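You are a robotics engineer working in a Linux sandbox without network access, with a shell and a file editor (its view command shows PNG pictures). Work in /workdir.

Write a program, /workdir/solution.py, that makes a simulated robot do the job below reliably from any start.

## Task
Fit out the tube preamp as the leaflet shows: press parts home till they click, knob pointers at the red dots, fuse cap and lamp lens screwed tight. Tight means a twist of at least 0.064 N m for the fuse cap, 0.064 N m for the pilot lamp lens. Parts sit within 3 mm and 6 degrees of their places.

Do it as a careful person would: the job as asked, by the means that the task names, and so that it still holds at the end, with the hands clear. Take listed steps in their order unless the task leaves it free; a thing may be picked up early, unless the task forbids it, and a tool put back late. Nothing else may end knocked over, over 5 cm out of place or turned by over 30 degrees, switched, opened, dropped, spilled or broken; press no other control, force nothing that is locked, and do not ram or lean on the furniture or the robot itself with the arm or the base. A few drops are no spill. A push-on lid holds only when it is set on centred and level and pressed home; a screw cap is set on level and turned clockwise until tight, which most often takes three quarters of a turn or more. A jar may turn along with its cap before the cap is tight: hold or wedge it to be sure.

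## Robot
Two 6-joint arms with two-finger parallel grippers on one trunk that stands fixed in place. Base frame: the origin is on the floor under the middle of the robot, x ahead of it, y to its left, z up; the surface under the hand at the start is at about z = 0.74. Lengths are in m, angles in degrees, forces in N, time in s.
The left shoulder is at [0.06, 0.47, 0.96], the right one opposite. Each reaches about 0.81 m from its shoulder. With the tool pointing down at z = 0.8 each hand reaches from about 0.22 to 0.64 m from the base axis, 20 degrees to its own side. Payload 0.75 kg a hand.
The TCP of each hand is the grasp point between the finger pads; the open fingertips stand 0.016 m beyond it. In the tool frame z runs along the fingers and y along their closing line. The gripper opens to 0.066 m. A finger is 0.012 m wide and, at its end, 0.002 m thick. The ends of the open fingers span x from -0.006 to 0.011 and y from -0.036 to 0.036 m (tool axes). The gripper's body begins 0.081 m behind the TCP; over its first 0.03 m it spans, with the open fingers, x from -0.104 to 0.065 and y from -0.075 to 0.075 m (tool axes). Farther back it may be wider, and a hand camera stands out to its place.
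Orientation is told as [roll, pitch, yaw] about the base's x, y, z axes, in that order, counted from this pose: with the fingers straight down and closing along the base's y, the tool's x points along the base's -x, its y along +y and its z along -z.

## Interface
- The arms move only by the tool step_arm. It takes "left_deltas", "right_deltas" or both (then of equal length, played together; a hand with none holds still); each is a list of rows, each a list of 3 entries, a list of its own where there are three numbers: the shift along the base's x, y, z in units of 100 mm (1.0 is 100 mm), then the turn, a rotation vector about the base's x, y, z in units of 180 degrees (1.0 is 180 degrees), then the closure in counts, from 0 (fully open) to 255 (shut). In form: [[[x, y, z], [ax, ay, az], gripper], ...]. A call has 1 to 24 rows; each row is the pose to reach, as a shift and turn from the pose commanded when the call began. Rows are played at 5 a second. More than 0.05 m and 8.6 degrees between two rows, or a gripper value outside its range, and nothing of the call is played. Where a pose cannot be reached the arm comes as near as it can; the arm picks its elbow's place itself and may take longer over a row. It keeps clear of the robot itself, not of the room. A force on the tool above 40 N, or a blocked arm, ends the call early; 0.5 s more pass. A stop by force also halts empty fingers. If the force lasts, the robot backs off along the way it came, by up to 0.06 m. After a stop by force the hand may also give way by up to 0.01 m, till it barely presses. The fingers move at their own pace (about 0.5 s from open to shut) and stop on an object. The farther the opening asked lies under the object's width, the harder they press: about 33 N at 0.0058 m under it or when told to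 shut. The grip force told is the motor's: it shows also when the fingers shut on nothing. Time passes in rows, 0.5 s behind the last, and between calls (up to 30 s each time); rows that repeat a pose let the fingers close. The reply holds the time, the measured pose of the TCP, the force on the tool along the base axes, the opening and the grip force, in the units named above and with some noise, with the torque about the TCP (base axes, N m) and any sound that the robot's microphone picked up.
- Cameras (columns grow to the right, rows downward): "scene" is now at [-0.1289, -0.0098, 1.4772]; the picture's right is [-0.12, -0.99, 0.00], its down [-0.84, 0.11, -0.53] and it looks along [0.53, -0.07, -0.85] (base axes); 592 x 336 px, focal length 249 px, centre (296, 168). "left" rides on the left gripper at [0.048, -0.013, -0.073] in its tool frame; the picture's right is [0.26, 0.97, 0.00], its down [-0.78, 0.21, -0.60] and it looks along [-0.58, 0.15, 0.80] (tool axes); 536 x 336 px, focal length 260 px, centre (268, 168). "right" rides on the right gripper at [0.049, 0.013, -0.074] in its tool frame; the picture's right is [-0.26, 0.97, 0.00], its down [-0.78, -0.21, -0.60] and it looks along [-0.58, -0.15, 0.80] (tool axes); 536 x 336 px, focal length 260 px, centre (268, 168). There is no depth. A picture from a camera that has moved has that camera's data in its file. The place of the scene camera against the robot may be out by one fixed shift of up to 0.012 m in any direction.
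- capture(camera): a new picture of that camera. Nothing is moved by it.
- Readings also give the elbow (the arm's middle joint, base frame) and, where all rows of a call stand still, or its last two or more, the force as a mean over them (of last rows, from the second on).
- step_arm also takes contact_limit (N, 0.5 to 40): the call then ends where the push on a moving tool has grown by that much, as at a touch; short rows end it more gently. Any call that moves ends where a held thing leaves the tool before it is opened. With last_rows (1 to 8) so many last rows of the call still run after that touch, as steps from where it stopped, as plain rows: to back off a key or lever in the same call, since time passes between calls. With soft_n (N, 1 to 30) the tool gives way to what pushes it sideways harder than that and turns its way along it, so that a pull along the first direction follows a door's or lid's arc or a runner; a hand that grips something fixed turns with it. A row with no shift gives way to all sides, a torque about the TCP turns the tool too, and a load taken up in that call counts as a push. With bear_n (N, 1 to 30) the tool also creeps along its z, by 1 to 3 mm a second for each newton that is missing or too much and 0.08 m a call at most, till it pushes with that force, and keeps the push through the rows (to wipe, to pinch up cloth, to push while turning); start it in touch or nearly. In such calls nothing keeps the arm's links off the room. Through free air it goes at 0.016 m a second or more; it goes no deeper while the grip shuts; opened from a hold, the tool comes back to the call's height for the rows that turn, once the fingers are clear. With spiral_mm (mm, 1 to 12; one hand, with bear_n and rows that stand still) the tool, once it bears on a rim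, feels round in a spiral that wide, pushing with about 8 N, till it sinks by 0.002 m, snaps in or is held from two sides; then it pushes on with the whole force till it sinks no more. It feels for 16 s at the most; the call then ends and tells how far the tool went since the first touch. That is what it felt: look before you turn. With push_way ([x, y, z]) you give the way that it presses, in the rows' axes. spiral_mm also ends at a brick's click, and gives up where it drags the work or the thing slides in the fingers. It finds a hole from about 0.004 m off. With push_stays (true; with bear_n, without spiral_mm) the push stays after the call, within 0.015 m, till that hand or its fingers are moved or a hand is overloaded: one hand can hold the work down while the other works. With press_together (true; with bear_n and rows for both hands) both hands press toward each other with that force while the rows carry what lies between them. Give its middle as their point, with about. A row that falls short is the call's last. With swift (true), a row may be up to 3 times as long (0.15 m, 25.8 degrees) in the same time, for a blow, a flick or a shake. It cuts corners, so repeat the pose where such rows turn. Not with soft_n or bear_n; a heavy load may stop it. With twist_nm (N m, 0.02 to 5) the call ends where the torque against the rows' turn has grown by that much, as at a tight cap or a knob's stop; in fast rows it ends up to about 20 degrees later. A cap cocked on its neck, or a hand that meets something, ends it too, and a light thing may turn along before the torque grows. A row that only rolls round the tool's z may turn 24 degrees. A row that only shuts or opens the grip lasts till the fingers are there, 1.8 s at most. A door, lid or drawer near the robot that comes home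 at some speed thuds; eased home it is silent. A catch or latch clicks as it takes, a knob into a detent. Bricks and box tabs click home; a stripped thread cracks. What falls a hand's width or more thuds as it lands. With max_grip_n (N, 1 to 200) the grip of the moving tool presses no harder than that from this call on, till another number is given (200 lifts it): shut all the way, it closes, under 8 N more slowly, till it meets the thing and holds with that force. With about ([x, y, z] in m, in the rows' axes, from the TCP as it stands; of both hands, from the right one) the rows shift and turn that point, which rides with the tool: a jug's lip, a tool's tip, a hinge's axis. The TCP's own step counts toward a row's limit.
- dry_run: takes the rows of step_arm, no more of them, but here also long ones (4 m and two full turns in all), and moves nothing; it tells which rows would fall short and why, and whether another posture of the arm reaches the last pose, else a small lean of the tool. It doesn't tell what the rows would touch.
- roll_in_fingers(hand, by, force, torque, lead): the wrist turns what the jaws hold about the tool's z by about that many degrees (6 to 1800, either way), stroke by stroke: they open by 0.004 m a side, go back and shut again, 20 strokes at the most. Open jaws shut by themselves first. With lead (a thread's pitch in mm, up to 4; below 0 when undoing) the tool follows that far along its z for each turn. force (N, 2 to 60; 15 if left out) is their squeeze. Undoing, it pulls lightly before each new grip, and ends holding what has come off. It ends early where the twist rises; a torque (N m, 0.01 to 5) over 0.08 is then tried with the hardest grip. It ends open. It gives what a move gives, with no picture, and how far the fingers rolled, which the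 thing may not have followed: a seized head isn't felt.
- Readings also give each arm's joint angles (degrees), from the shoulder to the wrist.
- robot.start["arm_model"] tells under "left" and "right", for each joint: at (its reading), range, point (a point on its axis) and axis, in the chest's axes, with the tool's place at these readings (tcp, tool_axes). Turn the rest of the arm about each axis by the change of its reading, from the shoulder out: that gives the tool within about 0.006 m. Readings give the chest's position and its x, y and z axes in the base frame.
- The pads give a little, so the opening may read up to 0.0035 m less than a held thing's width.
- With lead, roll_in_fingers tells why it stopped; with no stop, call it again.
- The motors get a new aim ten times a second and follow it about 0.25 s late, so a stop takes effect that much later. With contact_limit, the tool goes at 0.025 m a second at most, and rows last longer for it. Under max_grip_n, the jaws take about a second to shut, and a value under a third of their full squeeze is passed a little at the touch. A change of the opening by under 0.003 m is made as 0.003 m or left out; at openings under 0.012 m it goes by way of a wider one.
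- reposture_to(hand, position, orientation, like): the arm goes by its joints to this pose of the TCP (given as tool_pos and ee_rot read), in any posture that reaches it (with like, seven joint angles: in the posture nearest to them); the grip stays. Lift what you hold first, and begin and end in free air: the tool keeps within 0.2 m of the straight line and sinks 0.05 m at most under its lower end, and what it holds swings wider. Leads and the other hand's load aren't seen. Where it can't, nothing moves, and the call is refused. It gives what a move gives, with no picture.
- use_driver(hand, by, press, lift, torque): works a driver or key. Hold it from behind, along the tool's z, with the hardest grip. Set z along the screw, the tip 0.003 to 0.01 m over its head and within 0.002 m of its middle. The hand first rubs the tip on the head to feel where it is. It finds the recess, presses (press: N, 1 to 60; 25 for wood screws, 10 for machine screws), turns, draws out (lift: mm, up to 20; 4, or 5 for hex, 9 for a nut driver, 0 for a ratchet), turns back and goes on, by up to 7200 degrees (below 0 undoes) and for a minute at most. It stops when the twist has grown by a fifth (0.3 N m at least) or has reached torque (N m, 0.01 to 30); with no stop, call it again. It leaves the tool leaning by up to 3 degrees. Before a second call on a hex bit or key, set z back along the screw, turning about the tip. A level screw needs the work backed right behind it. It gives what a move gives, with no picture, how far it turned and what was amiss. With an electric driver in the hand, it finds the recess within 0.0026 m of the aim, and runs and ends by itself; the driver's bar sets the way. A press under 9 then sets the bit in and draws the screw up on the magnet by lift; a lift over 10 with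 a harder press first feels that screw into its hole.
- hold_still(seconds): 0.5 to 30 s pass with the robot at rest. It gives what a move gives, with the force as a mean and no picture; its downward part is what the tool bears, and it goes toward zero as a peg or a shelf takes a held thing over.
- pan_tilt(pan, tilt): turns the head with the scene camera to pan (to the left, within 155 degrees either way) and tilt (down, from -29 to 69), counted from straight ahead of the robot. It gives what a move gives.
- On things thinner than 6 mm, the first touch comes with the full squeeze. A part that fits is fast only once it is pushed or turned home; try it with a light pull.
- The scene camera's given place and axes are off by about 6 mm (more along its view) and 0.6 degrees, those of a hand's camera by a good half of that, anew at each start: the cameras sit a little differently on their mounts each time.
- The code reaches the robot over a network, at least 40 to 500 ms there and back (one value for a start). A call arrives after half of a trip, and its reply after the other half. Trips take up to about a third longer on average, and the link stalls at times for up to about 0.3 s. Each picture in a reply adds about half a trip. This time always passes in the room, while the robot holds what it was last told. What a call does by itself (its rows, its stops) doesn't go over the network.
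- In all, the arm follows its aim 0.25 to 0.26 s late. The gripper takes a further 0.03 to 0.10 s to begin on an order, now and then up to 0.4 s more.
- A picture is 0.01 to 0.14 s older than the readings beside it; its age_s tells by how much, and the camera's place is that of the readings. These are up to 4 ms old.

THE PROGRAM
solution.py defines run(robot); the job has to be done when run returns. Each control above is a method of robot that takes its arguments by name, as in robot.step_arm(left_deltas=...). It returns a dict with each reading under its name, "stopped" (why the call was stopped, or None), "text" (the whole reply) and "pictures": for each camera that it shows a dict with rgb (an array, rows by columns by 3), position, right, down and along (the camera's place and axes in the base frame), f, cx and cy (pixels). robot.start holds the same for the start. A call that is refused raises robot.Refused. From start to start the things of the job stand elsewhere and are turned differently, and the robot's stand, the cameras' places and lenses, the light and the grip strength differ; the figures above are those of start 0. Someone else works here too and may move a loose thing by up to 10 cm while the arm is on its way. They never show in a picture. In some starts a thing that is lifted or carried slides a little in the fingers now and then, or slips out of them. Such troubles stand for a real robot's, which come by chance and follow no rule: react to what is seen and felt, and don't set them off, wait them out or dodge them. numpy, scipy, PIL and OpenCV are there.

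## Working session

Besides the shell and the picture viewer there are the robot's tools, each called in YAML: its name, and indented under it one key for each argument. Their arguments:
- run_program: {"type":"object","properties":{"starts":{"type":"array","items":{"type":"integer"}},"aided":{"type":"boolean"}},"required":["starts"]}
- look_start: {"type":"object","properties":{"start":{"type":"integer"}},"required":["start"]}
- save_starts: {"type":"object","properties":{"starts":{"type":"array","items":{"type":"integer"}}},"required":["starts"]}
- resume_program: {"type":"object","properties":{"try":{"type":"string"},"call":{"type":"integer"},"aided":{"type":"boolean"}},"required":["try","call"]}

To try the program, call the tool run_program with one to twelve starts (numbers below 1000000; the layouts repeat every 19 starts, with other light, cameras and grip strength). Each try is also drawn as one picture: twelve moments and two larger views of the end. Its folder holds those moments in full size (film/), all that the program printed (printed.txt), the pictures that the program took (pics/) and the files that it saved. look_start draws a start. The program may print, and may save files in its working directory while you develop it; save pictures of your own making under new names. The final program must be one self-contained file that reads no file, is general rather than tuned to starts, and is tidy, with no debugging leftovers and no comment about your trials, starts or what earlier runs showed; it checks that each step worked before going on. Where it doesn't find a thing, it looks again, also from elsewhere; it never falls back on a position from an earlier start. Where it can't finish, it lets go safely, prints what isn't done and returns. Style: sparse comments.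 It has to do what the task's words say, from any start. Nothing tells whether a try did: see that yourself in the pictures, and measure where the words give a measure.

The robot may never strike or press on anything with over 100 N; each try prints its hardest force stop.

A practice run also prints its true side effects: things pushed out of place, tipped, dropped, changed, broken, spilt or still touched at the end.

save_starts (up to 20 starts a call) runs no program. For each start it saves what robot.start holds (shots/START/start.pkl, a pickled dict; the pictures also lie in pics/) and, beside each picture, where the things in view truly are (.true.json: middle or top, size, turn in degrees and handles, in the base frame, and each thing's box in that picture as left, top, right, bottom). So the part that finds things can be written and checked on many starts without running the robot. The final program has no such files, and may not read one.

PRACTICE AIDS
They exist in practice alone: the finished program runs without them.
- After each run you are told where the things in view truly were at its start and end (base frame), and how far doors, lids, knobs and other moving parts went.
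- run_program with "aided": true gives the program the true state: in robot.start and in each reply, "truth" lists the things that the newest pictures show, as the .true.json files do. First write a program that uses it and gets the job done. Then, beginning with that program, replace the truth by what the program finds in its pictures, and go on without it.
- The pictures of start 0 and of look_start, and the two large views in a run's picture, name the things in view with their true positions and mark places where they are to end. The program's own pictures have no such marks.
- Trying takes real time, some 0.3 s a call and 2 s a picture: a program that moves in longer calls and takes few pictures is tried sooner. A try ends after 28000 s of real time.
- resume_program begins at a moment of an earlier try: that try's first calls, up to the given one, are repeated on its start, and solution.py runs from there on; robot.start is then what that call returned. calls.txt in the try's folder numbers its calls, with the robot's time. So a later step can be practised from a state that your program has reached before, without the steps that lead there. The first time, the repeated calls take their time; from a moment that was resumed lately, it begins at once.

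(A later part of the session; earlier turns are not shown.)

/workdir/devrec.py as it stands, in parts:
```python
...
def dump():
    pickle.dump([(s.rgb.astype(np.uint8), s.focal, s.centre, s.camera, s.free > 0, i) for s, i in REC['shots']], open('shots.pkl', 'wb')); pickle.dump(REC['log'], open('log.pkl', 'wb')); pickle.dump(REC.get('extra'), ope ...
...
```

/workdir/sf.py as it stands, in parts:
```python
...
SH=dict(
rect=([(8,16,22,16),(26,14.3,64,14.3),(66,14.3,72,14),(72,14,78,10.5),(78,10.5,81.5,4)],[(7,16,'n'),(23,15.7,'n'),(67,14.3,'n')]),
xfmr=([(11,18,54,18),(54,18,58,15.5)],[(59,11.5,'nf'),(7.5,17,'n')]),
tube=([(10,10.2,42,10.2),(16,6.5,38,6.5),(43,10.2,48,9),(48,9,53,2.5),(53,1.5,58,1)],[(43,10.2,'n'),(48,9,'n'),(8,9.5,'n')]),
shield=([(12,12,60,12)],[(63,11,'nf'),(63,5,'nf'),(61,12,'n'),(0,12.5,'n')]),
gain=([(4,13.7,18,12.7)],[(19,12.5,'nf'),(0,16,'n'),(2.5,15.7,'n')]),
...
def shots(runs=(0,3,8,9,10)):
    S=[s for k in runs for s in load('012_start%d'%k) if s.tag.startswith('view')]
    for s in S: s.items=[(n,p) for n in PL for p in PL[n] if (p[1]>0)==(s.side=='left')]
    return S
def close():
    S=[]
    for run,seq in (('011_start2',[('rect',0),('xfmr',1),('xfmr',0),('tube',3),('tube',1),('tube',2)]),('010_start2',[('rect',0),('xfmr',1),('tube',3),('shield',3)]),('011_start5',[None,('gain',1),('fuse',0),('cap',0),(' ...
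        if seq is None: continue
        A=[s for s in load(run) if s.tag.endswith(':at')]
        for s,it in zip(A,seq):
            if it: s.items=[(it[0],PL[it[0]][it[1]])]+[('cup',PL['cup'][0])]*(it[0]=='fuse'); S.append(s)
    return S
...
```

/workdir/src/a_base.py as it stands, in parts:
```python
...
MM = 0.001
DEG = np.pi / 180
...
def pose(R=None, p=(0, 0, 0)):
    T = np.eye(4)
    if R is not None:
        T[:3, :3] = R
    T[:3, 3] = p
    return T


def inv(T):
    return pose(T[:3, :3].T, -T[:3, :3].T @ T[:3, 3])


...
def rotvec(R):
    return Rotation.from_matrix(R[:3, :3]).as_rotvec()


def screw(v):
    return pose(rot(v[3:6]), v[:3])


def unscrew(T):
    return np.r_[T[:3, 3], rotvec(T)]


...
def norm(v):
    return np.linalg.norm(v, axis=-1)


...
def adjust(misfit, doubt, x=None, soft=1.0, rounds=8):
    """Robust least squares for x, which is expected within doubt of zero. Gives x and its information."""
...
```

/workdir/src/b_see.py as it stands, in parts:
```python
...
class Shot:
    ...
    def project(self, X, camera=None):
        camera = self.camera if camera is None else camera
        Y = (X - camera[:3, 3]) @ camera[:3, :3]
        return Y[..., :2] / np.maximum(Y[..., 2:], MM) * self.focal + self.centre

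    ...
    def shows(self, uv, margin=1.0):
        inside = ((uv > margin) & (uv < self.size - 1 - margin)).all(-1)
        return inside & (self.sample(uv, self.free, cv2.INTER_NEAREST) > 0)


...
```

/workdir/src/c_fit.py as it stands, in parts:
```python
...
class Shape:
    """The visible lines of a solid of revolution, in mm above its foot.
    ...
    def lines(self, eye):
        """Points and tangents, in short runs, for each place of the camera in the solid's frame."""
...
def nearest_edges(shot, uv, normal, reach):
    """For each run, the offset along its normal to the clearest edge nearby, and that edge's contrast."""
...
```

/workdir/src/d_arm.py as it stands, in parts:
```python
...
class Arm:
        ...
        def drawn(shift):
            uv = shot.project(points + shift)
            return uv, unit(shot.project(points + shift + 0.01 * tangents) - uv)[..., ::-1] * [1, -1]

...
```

View /workdir/v/a.png

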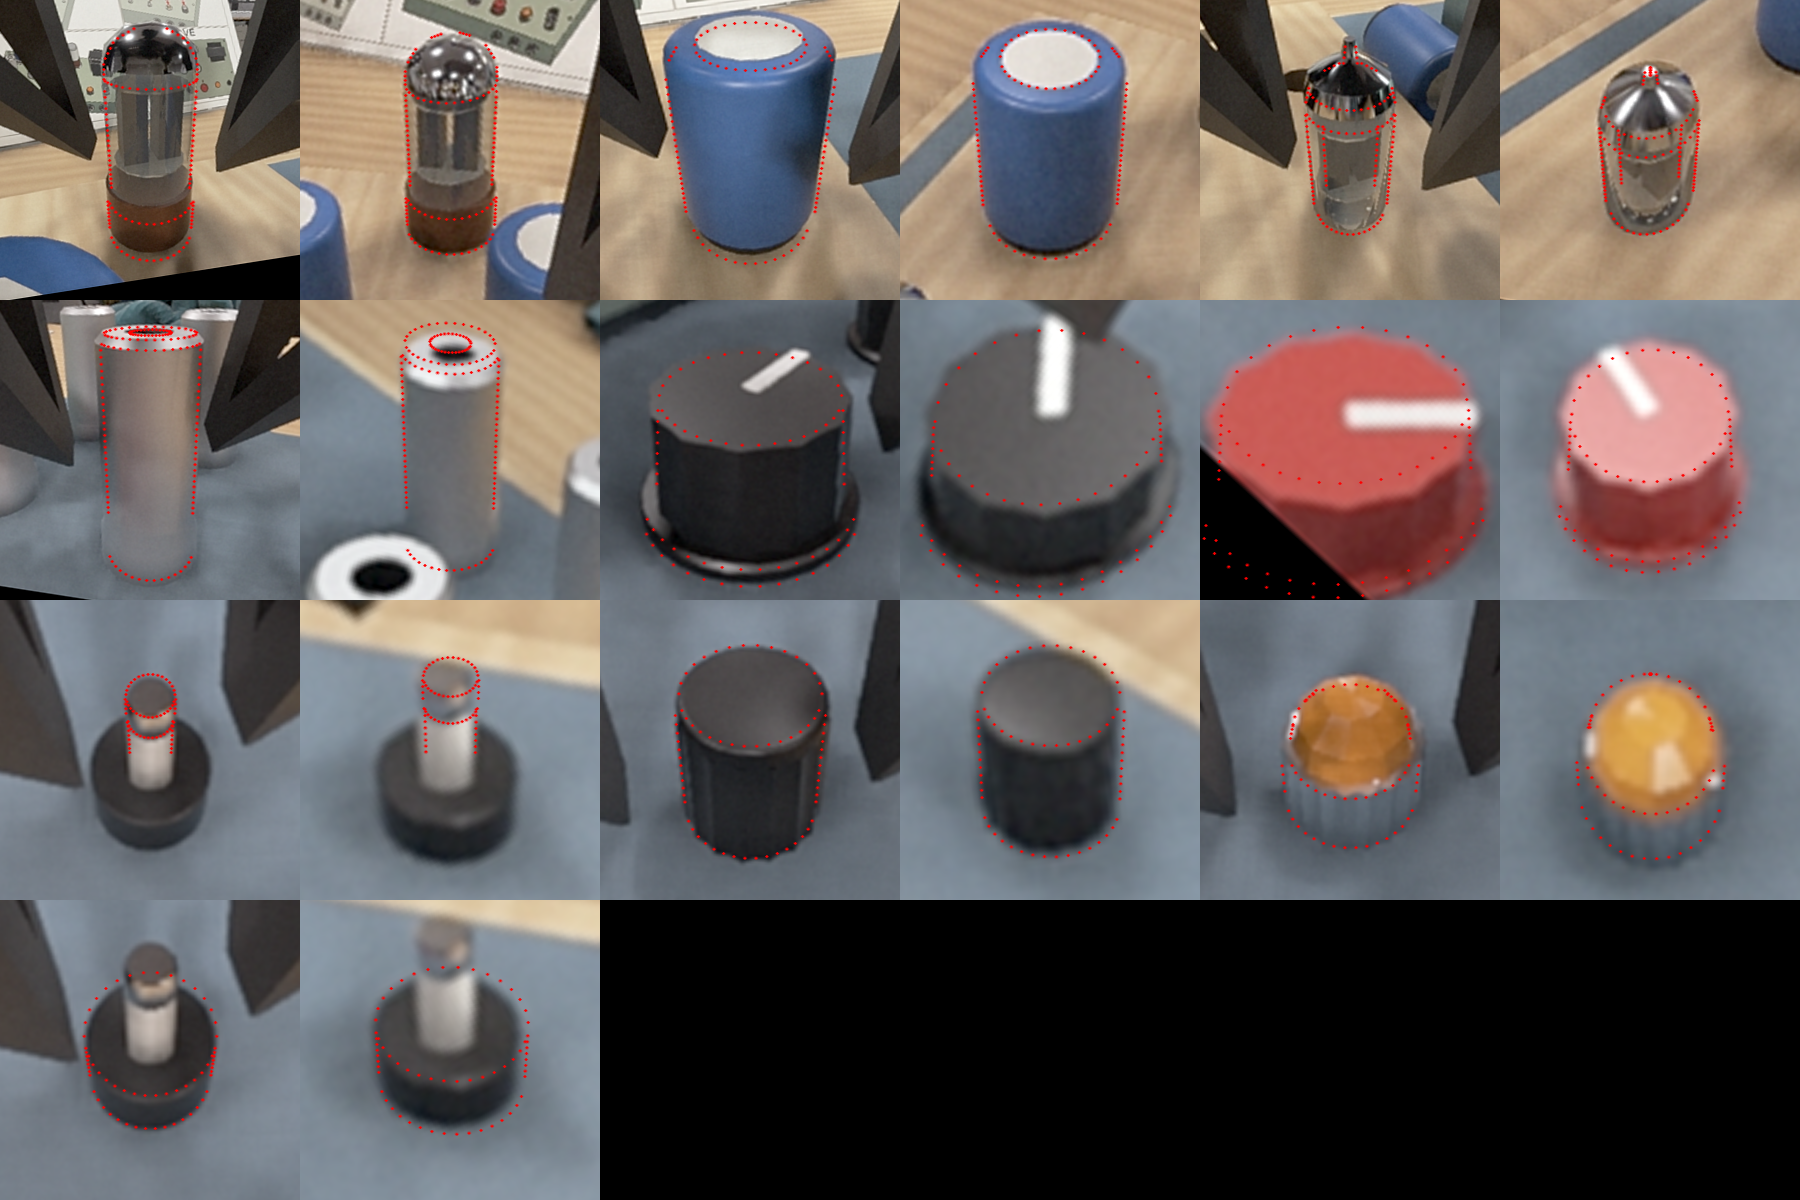

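```bash
cd /workdir && cat > sf2.py <<'EOF'
from sf import *
SH.update(
rect=([(8,15.8,26,15.8),(30,14.2,66,14.2),(70,14.3,75,13.3),(75,13.3,80,9),(80,9,82,4)],[(7,15.3,'n'),(27,15.5,'n'),(70,14.2,'n')]),
xfmr=([(13,17.6,54,17.6),(54,17.6,58,15.5)],[(59,11.3,'nf'),(7.3,15.3,'n')]),
tube=([(12,10.2,43,10.2),(17,7,38,7),(45,10.2,49,8.7),(49,8.7,53.5,2.5),(54,1.5,58,1)],[(45,10.2,'n'),(49,8.7,'n'),(8,9,'n')]),
shield=([(14,12,60,12)],[(63,10.8,'nf'),(63,5,'nf'),(61,12,'n'),(0,12.3,'n')]),
gain=([(4,13.7,18,13.5)],[(18.5,13.3,'nf'),(0,15.7,'n')]),
level=([(4,11.8,18,11.6)],[(18.5,11.4,'nf'),(0,13.7,'n')]),
lens=([(1,10,9,10),(12,8.7,16,7.8),(16,7.8,20,4.5)],[(0,10,'n'),(11,8.8,'n'),(17,7,'f')]),
cup=([(1,8.8,10,8.8)],[(11,8.8,'nf'),(0,8.8,'n')]))
S=shots()+close()
for s in S: s.cam0=s.camera.copy()
def flat(sh): return np.r_[np.ravel(sh[0]),np.ravel([r[:2] for r in sh[1]])].astype(float)
def unflat(v,sh):
    k=4*len(sh[0]); return ([tuple(w) for w in v[:k].reshape(-1,4)],[(z,r,o[2]) for (z,r),o in zip(v[k:].reshape(-1,2),sh[1])])
def counts(sh):
    c=[2*max(1,round(np.hypot(w[2]-w[0],w[3]-w[1])/7)) for w in sh[0]]+[4*len(r[2]) for r in sh[1]]; return np.repeat(np.arange(len(c)),c)
def occluded(s,p,X):
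    o=np.zeros(len(X),bool); c=s.camera[:3,3]
    for n,q in s.items:
        if q==p: continue
        h=dict(rect=82,xfmr=59,tube=58,shield=63).get(n,22); r=dict(rect=17,xfmr=19).get(n,13); q=np.array(q)*MM
        t=np.linspace(0,.5,40)[:,None,None]; Y=X+t*(c-X); o|=((norm(Y[...,:2]-q[:2])<r*MM)&(Y[...,2]<q[2]+h*MM)).any(0)
    return o
for it,reach in enumerate((5,4,3,2,2,1.5,1.5,1.5)):
    OB={n:[] for n in SH}; stat={n:[] for n in SH}
    for s in S:
        for rep in range(2):
            O=[]
            for n,p in s.items:
                own,uv,nr=[a[0] for a in Shape(*SH[n]).drawn(s,pose(None,np.array(p)*MM)[None])]; X=own+np.array(p)*MM
                o,g=nearest_edges(s,uv,nr,reach*(1.6 if s.tag.endswith('at') else 1)); vis=s.shows(uv).all(1)&~occluded(s,p,X.mean(1)); w=g/(g+15)*vis
                O.append((n,p,X,uv+o[:,None,None]*nr,nr,w,vis,o,g))
            if rep: break
            X,uv,nr,w=[np.concatenate([o[i] for o in O]) for i in (2,3,4,5)]
            v,_=adjust(lambda v:((s.project(X,s.cam0@screw(v))-uv)*nr).sum(2).mean(1)*w/.5,np.repeat([1.2*MM,.3*DEG],3),unscrew(inv(s.cam0)@s.camera)); s.camera=s.cam0@screw(v)
        for n,p,X,uv,nr,w,vis,o,g in O:
            if vis.sum()>4: OB[n].append((s,p,uv,nr,w)); stat[n].append(np.where(vis,(np.abs(o)<.7)&(g>10),np.nan))
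    for n in SH:
        v0=flat(SH[n]); sh=SH[n]; idx=counts(sh)
        eyes=np.array([s.camera[:3,3]-np.array(p)*MM for s,p,*_ in OB[n]]); Rs=np.array([o[0].camera[:3,:3] for o in OB[n]]); F=np.array([o[0].focal for o in OB[n]]); Cc=np.array([o[0].centre for o in OB[n]])
        UV,NR,W=[np.array([o[i] for o in OB[n]]) for i in (2,3,4)]
        dbt=np.r_[np.tile([.001,1,.001,1],len(sh[0])),np.tile([1,1],len(sh[1]))]
        def f(d):
            own,_=Shape(*unflat(v0+d,sh)).lines(eyes)
            if own.shape[1]!=UV.shape[1]: return np.zeros(W.size)
            Y=(own-eyes[:,None,None])@Rs[:,None]; uv=Y[...,:2]/Y[...,2:]*F[:,None,None,None]+Cc[:,None,None]
            return (((uv-UV)*NR).sum(-1).mean(-1)*W/.4).ravel()
        if it>0:
            d,_=adjust(f,dbt*.3,rounds=3); new=unflat(v0+d,sh)
            if len(counts(new))==len(idx): SH[n]=new
        if it==7:
            st=np.nanmean(stat[n],0); print(n,len(OB[n]),[tuple(np.round(w,1).tolist()) for w in SH[n][0]],[(round(float(z),1),round(float(r),1),h) for z,r,h in SH[n][1]],'hit',np.array([np.nanmean(st[idx==k]) for k in range(idx.max()+1)]))
D=np.array([np.r_[(s.camera-s.cam0)[:3,3]/MM,rotvec(s.camera@inv(s.cam0))/DEG] for s in S]); print(D.mean(0),D.std(0))
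pickle.dump((SH,[s.camera for s in S]),open('SH.pkl','wb'))
EOF
time python3 sf2.py 2>&1 | grep -v Warn
```

```text
rect 51 [(8.0, 15.5, 26.0, 15.6), (30.0, 14.8, 66.0, 14.8), (70.0, 14.1, 75.0, 13.1), (75.0, 12.4, 80.0, 8.1), (80.0, 8.2, 82.0, 3.2)] [(7.9, 15.5, 'n'), (28.0, 16.6, 'n'), (70.3, 15.1, 'n')] hit [0.96 0.98 0.92 0.86 0.47 0.97 0.86 0.75]
xfmr 100 [(13.0, 17.6, 54.0, 17.7), (54.0, 19.0, 58.0, 16.9)] [(59.2, 11.1, 'nf'), (8.4, 16.6, 'n')] hit [0.97 0.93 0.98 0.99]
tube 165 [(12.0, 10.3, 43.0, 10.3), (17.0, 7.0, 38.0, 7.8), (45.0, 11.3, 49.0, 9.1), (49.0, 8.5, 53.5, 2.1), (54.0, 1.7, 58.0, 1.2)] [(44.9, 10.3, 'n'), (50.1, 9.1, 'n'), (9.2, 10.4, 'n')] hit [0.96 0.64 0.76 0.29 0.73 0.76 0.77 0.94]
shield 184 [(14.0, 12.7, 60.0, 12.7)] [(63.1, 11.2, 'nf'), (63.0, 5.2, 'nf'), (60.6, 12.7, 'n'), (-0.0, 13.6, 'n')] hit [0.74 0.88 1.   0.97 0.73]
gain 49 [(4.0, 15.2, 18.0, 13.3)] [(18.8, 13.6, 'nf'), (0.4, 15.7, 'n')] hit [0.92 0.82 1.  ]
level 79 [(4.0, 11.4, 18.0, 11.5)] [(19.1, 11.8, 'nf'), (0.1, 13.8, 'n')] hit [0.69 1.   0.99]
fuse 32 [(15.0, 3.1, 26.0, 3.2), (27.0, 2.9, 32.0, 2.9)] [(31.9, 3.0, 'nf'), (25.7, 2.9, 'n')] hit [0.88 0.83 0.89 0.88]
cap 43 [(1.0, 10.3, 22.0, 10.3)] [(23.7, 9.9, 'nf'), (0.5, 10.0, 'n')] hit [1.   0.89 1.  ]
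lens 52 [(1.0, 8.9, 9.0, 8.9), (12.0, 8.6, 16.0, 7.9), (16.0, 8.6, 20.0, 5.4)] [(0.3, 9.9, 'n'), (12.0, 9.1, 'n'), (17.4, 7.6, 'f')] hit [0.48 0.8  0.63 0.96 0.68 0.94]
cup 32 [(1.0, 8.8, 10.0, 8.9)] [(11.1, 9.1, 'nf'), (0.6, 8.8, 'n')] hit [1.   0.73 1.  ]
[ 0.07  0.09 -0.31  0.02 -0.03  0.  ] [1.15 0.4  0.61 0.1  0.15 0.06]
real	0m31.893s
user	0m33.947s
sys	0m0.622s
```

```bash
cd /workdir && ls && wc -l src/*.py *.py && cat src/a_base.py src/b_see.py
```

```text
S5.pkl
SH.pkl
T.pkl
X.pkl
X2.pkl
c1.py
c2.py
cal.pkl
design.py
dev0.py
devrec.py
exp1.py
exp2.py
exp3.py
exp4.py
exp5.py
exp6.py
f1.py
f2.py
f3.py
f4.py
fake.py
fg.py
fg2.py
fg3.py
kin.py
lg.py
lg2.py
lib0.py
m1.py
m2.py
m3.py
m4.py
m5.py
mk.sh
mont.py
pics
runs
sf.py
sf2.py
sh1.py
sh2.py
shots
solution.py
src
start0
t.py
t2.py
v
vis0.py
   131 src/a_base.py
   158 src/b_see.py
    80 src/c_fit.py
   220 src/d_arm.py
    77 src/e_cell.py
    11 c1.py
    28 c2.py
    48 design.py
    38 dev0.py
    52 devrec.py
    40 exp1.py
    38 exp2.py
    86 exp3.py
    80 exp4.py
    84 exp5.py
    18 exp6.py
    13 f1.py
    23 f2.py
    25 f3.py
    15 f4.py
    41 fake.py
    14 fg.py
    29 fg2.py
    49 fg3.py
    34 kin.py
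    10 lg.py
    19 lg2.py
    69 lib0.py
    41 m1.py
    46 m2.py
    21 m3.py
    26 m4.py
    12 m5.py
    13 mont.py
    39 sf.py
    55 sf2.py
     7 sh1.py
     6 sh2.py
   736 solution.py
    13 t.py
     7 t2.py
    91 vis0.py
  2643 total
"""Fits out the tube preamp with two arms, guided by the hand cameras."""
from itertools import combinations, permutations

import cv2
import numpy as np
from scipy.spatial.transform import Rotation

MM = 0.001
DEG = np.pi / 180
UP = np.array([0.0, 0.0, 1.0])
TOOL_DOWN = np.diag([-1.0, 1.0, -1.0])


class Trouble(Exception):
    pass


# ---------------------------------------------------------------- geometry

def pose(R=None, p=(0, 0, 0)):
    T = np.eye(4)
    if R is not None:
        T[:3, :3] = R
    T[:3, 3] = p
    return T


def inv(T):
    return pose(T[:3, :3].T, -T[:3, :3].T @ T[:3, 3])


def rot(v):
    return cv2.Rodrigues(np.asarray(v, float))[0]


def rotvec(R):
    return Rotation.from_matrix(R[:3, :3]).as_rotvec()


def screw(v):
    return pose(rot(v[3:6]), v[:3])


def unscrew(T):
    return np.r_[T[:3, 3], rotvec(T)]


def apply(T, X):
    return np.asarray(X) @ T[:3, :3].T + T[:3, 3]


def norm(v):
    return np.linalg.norm(v, axis=-1)


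def unit(v):
    return v / np.maximum(norm(v), 1e-12)[..., None]


def raised(T, dz):
    return pose(T[:3, :3], T[:3, 3] + UP * dz)


def leaning(heading, tilt, roll=0.0):
    """Tool axes with the fingers leaning from straight down toward a heading (degrees)."""
    return Rotation.from_euler('ZYZ', [heading, -tilt, roll], degrees=True).as_matrix() @ TOOL_DOWN


def blend(A, B, t):
    return pose(rot(t * rotvec(B @ inv(A))) @ A[:3, :3], A[:3, 3] + t * (B[:3, 3] - A[:3, 3]))


def turn_between(a, b):
    axis = np.cross(a, b)
    return rot(unit(axis) * np.arctan2(norm(axis), a @ b))


def adjust(misfit, doubt, x=None, soft=1.0, rounds=8):
    """Robust least squares for x, which is expected within doubt of zero. Gives x and its information."""
    doubt = np.asarray(doubt, float)
    u = np.zeros(len(doubt)) if x is None else x / doubt
    for _ in range(rounds):
        error = misfit(u * doubt)
        J = np.array([misfit((u + step) * doubt) - error for step in 1e-4 * np.eye(len(u))]).T / 1e-4
        weighted = J.T / (1 + (error / soft) ** 2)
        information = weighted @ J + np.eye(len(u))
        step = np.linalg.solve(information, -weighted @ error - u)
        u = u + step
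        if step @ information @ step < 0.01:
            break
    return u * doubt, information / np.outer(doubt, doubt)


class Chain:
    """Kinematics of one arm."""
    JOINTS = [0, 1, 3, 4, 5, 6]

    def __init__(self, start, side):
        model = start['arm_model'][side]
        chest = pose(np.array(start['chest axes']).T, start['chest position'])
        self.zero = np.radians(model['at'])[self.JOINTS]
        self.limits = np.radians(model['range'])[self.JOINTS] + [DEG, -DEG]
        self.limits[2, 0] = 20 * DEG
        self.points = apply(chest, np.array(model['point'])[self.JOINTS])
        self.axes = unit(np.array(model['axis'])[self.JOINTS] @ chest[:3, :3].T)
        axes = Rotation.from_matrix(np.array(model['tool_axes']).T).as_matrix()
        self.tool = chest @ pose(axes, model['tcp'])

    def forward(self, q, jacobian=False):
        T, points, axes = np.eye(4), [], []
        for point, axis, angle in zip(self.points, self.axes, q - self.zero):
            points.append(T[:3, :3] @ point + T[:3, 3])
            axes.append(T[:3, :3] @ axis)
            R = rot(axis * angle)
            T = T @ pose(R, point - R @ point)
        T = T @ self.tool
        if not jacobian:
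            return T
        return T, np.vstack([np.cross(axes, T[:3, 3] - np.array(points)).T, np.array(axes).T])

    def inverse(self, goal, q, limited=True):
        for _ in range(40):
            T, J = self.forward(q, True)
            error = np.r_[goal[:3, 3] - T[:3, 3], rotvec(goal @ inv(T))]
            if np.abs(error).max() < 2e-6:
                return q
            step = np.linalg.solve(J.T @ J + 1e-6 * np.eye(6), J.T @ error)
            q = q + step * min(1.0, 0.35 / np.abs(step).max())
            if limited:
                q = np.clip(q, *self.limits.T)
        return None


# ---------------------------------------------------------------- pictures

class Shot:
    """A picture with the pose of its camera in the frame of the chassis."""

    def __init__(self, picture, camera):
        self.rgb = np.asarray(picture['rgb'], np.float32)
        self.focal = picture['f']
        self.centre = np.array([picture['cx'], picture['cy']]) - 0.5
        self.size = np.array(self.rgb.shape[1::-1])
        self.camera = camera
        self.free = np.ones(self.rgb.shape[:2], np.float32)
        self.blurs = {}

    def project(self, X, camera=None):
        camera = self.camera if camera is None else camera
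        Y = (X - camera[:3, 3]) @ camera[:3, :3]
        return Y[..., :2] / np.maximum(Y[..., 2:], MM) * self.focal + self.centre

    def ground(self, uv, z=0.0):
        rays = np.c_[(uv - self.centre) / self.focal, np.ones(len(uv))] @ self.camera[:3, :3].T
        return self.camera[:3, 3] + rays * (z - self.camera[2, 3]) / np.minimum(rays[:, 2:], -1e-3)

    def blurred(self, sigma):
        if sigma not in self.blurs:
            self.blurs[sigma] = cv2.GaussianBlur(self.rgb, (0, 0), sigma)
        return self.blurs[sigma]

    def sample(self, uv, image=None, how=cv2.INTER_CUBIC):
        image = self.rgb if image is None else image
        flat = uv.reshape(-1, 2).astype(np.float32)
        grid = np.resize(flat, (len(flat) // 256 + 1, 256, 2))
        values = cv2.remap(image, grid, None, how, borderMode=cv2.BORDER_REPLICATE)
        return values.reshape(-1, *image.shape[2:])[:len(flat)].reshape(uv.shape[:-1] + image.shape[2:])

    def shows(self, uv, margin=1.0):
        inside = ((uv > margin) & (uv < self.size - 1 - margin)).all(-1)
        return inside & (self.sample(uv, self.free, cv2.INTER_NEAREST) > 0)


def camera_pose(picture):
    axes = np.c_[picture['right'], picture['down'], picture['along']]
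    return pose(Rotation.from_matrix(axes).as_matrix(), picture['position'])


# The chassis frame has its origin in the middle of the top plate, x away from the robot.
# Printed marks as x, y and half sizes: four red dots, the dial ticks, then the words.
SHAFTS = (128, 78, 20, -30)
MARKS = MM * np.array(
    [(-40.5, y, 2.8, 2.8) for y in SHAFTS]
    + [(-62 + 20 * np.cos(a * DEG), y + 20 * np.sin(a * DEG), 1.1, 1.1)
       for y in SHAFTS for a in (45, 90, 135, -45, -90, -135)]
    + [(35.29, 116.87, 2.7, 14), (35.29, 51.98, 2.7, 14), (35.35, -21.41, 2.5, 17.1),
       (-19.86, 128.59, 2.9, 4.9), (-19.84, 78.42, 2.9, 4.9), (-19.67, 28.13, 2.9, 4.9),
       (-19.82, -21.88, 2.9, 4.9), (-85.42, 129.05, 2.9, 13.2), (-85.62, 79.77, 2.9, 16.4),
       (-85.35, 20.88, 2.9, 13.1), (-85.6, -28.8, 2.9, 16.4), (-85.09, -83.21, 2.9, 14.7),
       (-85.52, -129.98, 2.9, 16.9)])
MARK_POINTS = np.c_[MARKS[:, :2], np.zeros(len(MARKS))]
DOTS = 28


def mark_centre(shot, camera, mark):
    """Where the ink of a printed mark is centred in the picture, if it stands free."""
    middle = np.r_[mark[:2], 0]
    pixel = norm(middle - camera[:3, 3]) / shot.focal
    pad, step = max(2.2 * MM, 2.5 * pixel), min(0.6 * pixel, 0.4 * MM)
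    x, y = np.meshgrid(*[np.linspace(-h - pad, h + pad, int(2 * (h + pad) / step) + 1) for h in mark[2:]])
    X = np.stack([x, y, 0 * x], -1) + middle
    uv = shot.project(X, camera)
    if not shot.shows(uv).all():
        return None
    green = shot.sample(uv)[..., 1]
    border = np.ones(green.shape, bool)
    border[1:-1, 1:-1] = False
    plane = np.stack([0 * x + 1, x, y], -1)
    paint = plane @ np.linalg.lstsq(plane[border], green[border], rcond=None)[0]
    if paint.min() < 50:
        return None
    ink = 1 - green / paint
    if ink.max() < 0.15 or np.abs(ink[border]).max() > 0.3 * ink.max() + 0.02:
        return None
    weight = np.maximum(ink - 0.15 * ink.max(), 0)
    return shot.project((X * weight[..., None]).sum((0, 1)) / weight.sum(), camera)


def fit_camera(shot, camera, X, uv, doubt, soft=2.0):
    """Camera pose that brings X onto uv, and its information matrix."""
    v, information = adjust(lambda v: (shot.project(X, shot.camera @ screw(v)) - uv).ravel() / 0.25,
                            np.repeat(doubt, 3), unscrew(inv(shot.camera) @ camera), soft)
    return shot.camera @ screw(v), information


def match_marks(shot, camera, doubt):
    """Number of marks that agree with the refined camera pose, that pose, its information."""
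    for _ in range(2):
        centres = [mark_centre(shot, camera, mark) for mark in MARKS]
        seen = [k for k, centre in enumerate(centres) if centre is not None]
        if len(seen) < 3:
            return 0, camera, None
        uv = np.array([centres[k] for k in seen])
        camera, information = fit_camera(shot, camera, MARK_POINTS[seen], uv, doubt)
    return int((norm(shot.project(MARK_POINTS[seen], camera) - uv) < 0.7).sum()), camera, information


def find_marks(shot):
    """As match_marks, for a camera whose pose is known only roughly."""
    doubt = (0.02, 0.15)
    green = shot.rgb[..., 1]
    paint = cv2.morphologyEx(green, cv2.MORPH_CLOSE, np.ones((21, 21), np.uint8))
    inked = (green < 0.78 * paint) & (paint > 110)
    count, labels, stats, uv = cv2.connectedComponentsWithStats(inked.astype(np.uint8))
    r, g, b = (np.bincount(labels.ravel(), shot.rgb[..., k].ravel(), count) for k in range(3))
    small = stats[:, 2:4].max(1) < 22
    uv, red = uv[small], ((r > 1.5 * g) & (r > 1.5 * b) & (stats[:, 4] > 4))[small]
    spots = shot.ground(uv)[:, :2] @ [1, 1j]
    dots = MARKS[:DOTS, :2] @ [1, 1j]
    unlike = (np.arange(DOTS) < 4)[:, None] != red
    guesses = []
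    for i, j in permutations(np.nonzero(red & (abs(spots) < 0.35))[0], 2):
        for a, c in combinations(range(4), 2):
            k = (spots[i] - spots[j]) / (dots[a] - dots[c])
            if 0.7 < abs(k) < 1.4 and abs(np.angle(k)) < 0.4:
                gaps = abs((spots[i] + k * (dots - dots[a]))[:, None] - spots) + unlike
                votes = np.maximum(0, 1 - (gaps.min(1) / (7 * MM)) ** 2).sum()
                guesses.append((votes, gaps.argmin(1), gaps.min(1) < 6 * MM))
    found = [(0, shot.camera, None)]
    for _, nearest, good in sorted(guesses, key=lambda guess: -guess[0])[:4]:
        camera = shot.camera
        for soft, tolerance in ((200, 8), (12, 5), (6, 3), (3, 1.5)):
            if good.sum() >= 5:
                camera, _ = fit_camera(shot, camera, MARK_POINTS[:DOTS][good], uv[nearest[good]], doubt, soft)
                gaps = norm(shot.project(MARK_POINTS[:DOTS], camera)[:, None] - uv) + 99 * unlike
                nearest, good = gaps.argmin(1), gaps.min(1) < tolerance
        found.append(match_marks(shot, camera, doubt))
    return max(found, key=lambda match: match[0])


def find_chassis(picture, height):
    """Rough pose of the chassis in the base frame, from its mint top and cream panel."""
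    shot, cell = Shot(picture, camera_pose(picture)), 4 * MM
    xs, ys = np.arange(0.15, 0.95, cell), np.arange(-0.55, 0.55, cell)
    x, y = np.meshgrid(xs, ys, indexing='ij')
    r, g, b = np.moveaxis(shot.sample(shot.project(np.stack([x, y, 0 * x + height], -1))), -1, 0)
    plan = np.dstack([np.minimum(g, 1.25 * b) / 200, np.clip(4 * (g - r) / (g + 40), -0.6, 0.6)])
    x, y = np.meshgrid(np.arange(-35, 36) * cell, np.arange(-50, 51) * cell, indexing='ij')
    best = (0.0, None)
    for yaw in np.radians(np.arange(-30, 31, 2)):
        u, v = (x * np.cos(yaw) + y * np.sin(yaw)) / MM, (y * np.cos(yaw) - x * np.sin(yaw)) / MM
        model = np.zeros(u.shape + (2,), np.float32) + np.float32([0.45, 0.0])
        model[(abs(u) < 95) & (abs(v) < 160)] = 0.8, 0.45
        model[(abs(u + 61) < 30) & (abs(v) < 156)] = 1.1, -0.05
        model[(abs(u - 62) < 38) & (abs(v + 110) < 40)] = 0.25, 0.0
        _, score, _, (j, i) = cv2.minMaxLoc(cv2.matchTemplate(np.float32(plan), model, cv2.TM_CCOEFF_NORMED))
        if score > best[0]:
            best = (score, pose(rot(UP * yaw), (xs[i + 35], ys[j + 50], height)))
    return best
```

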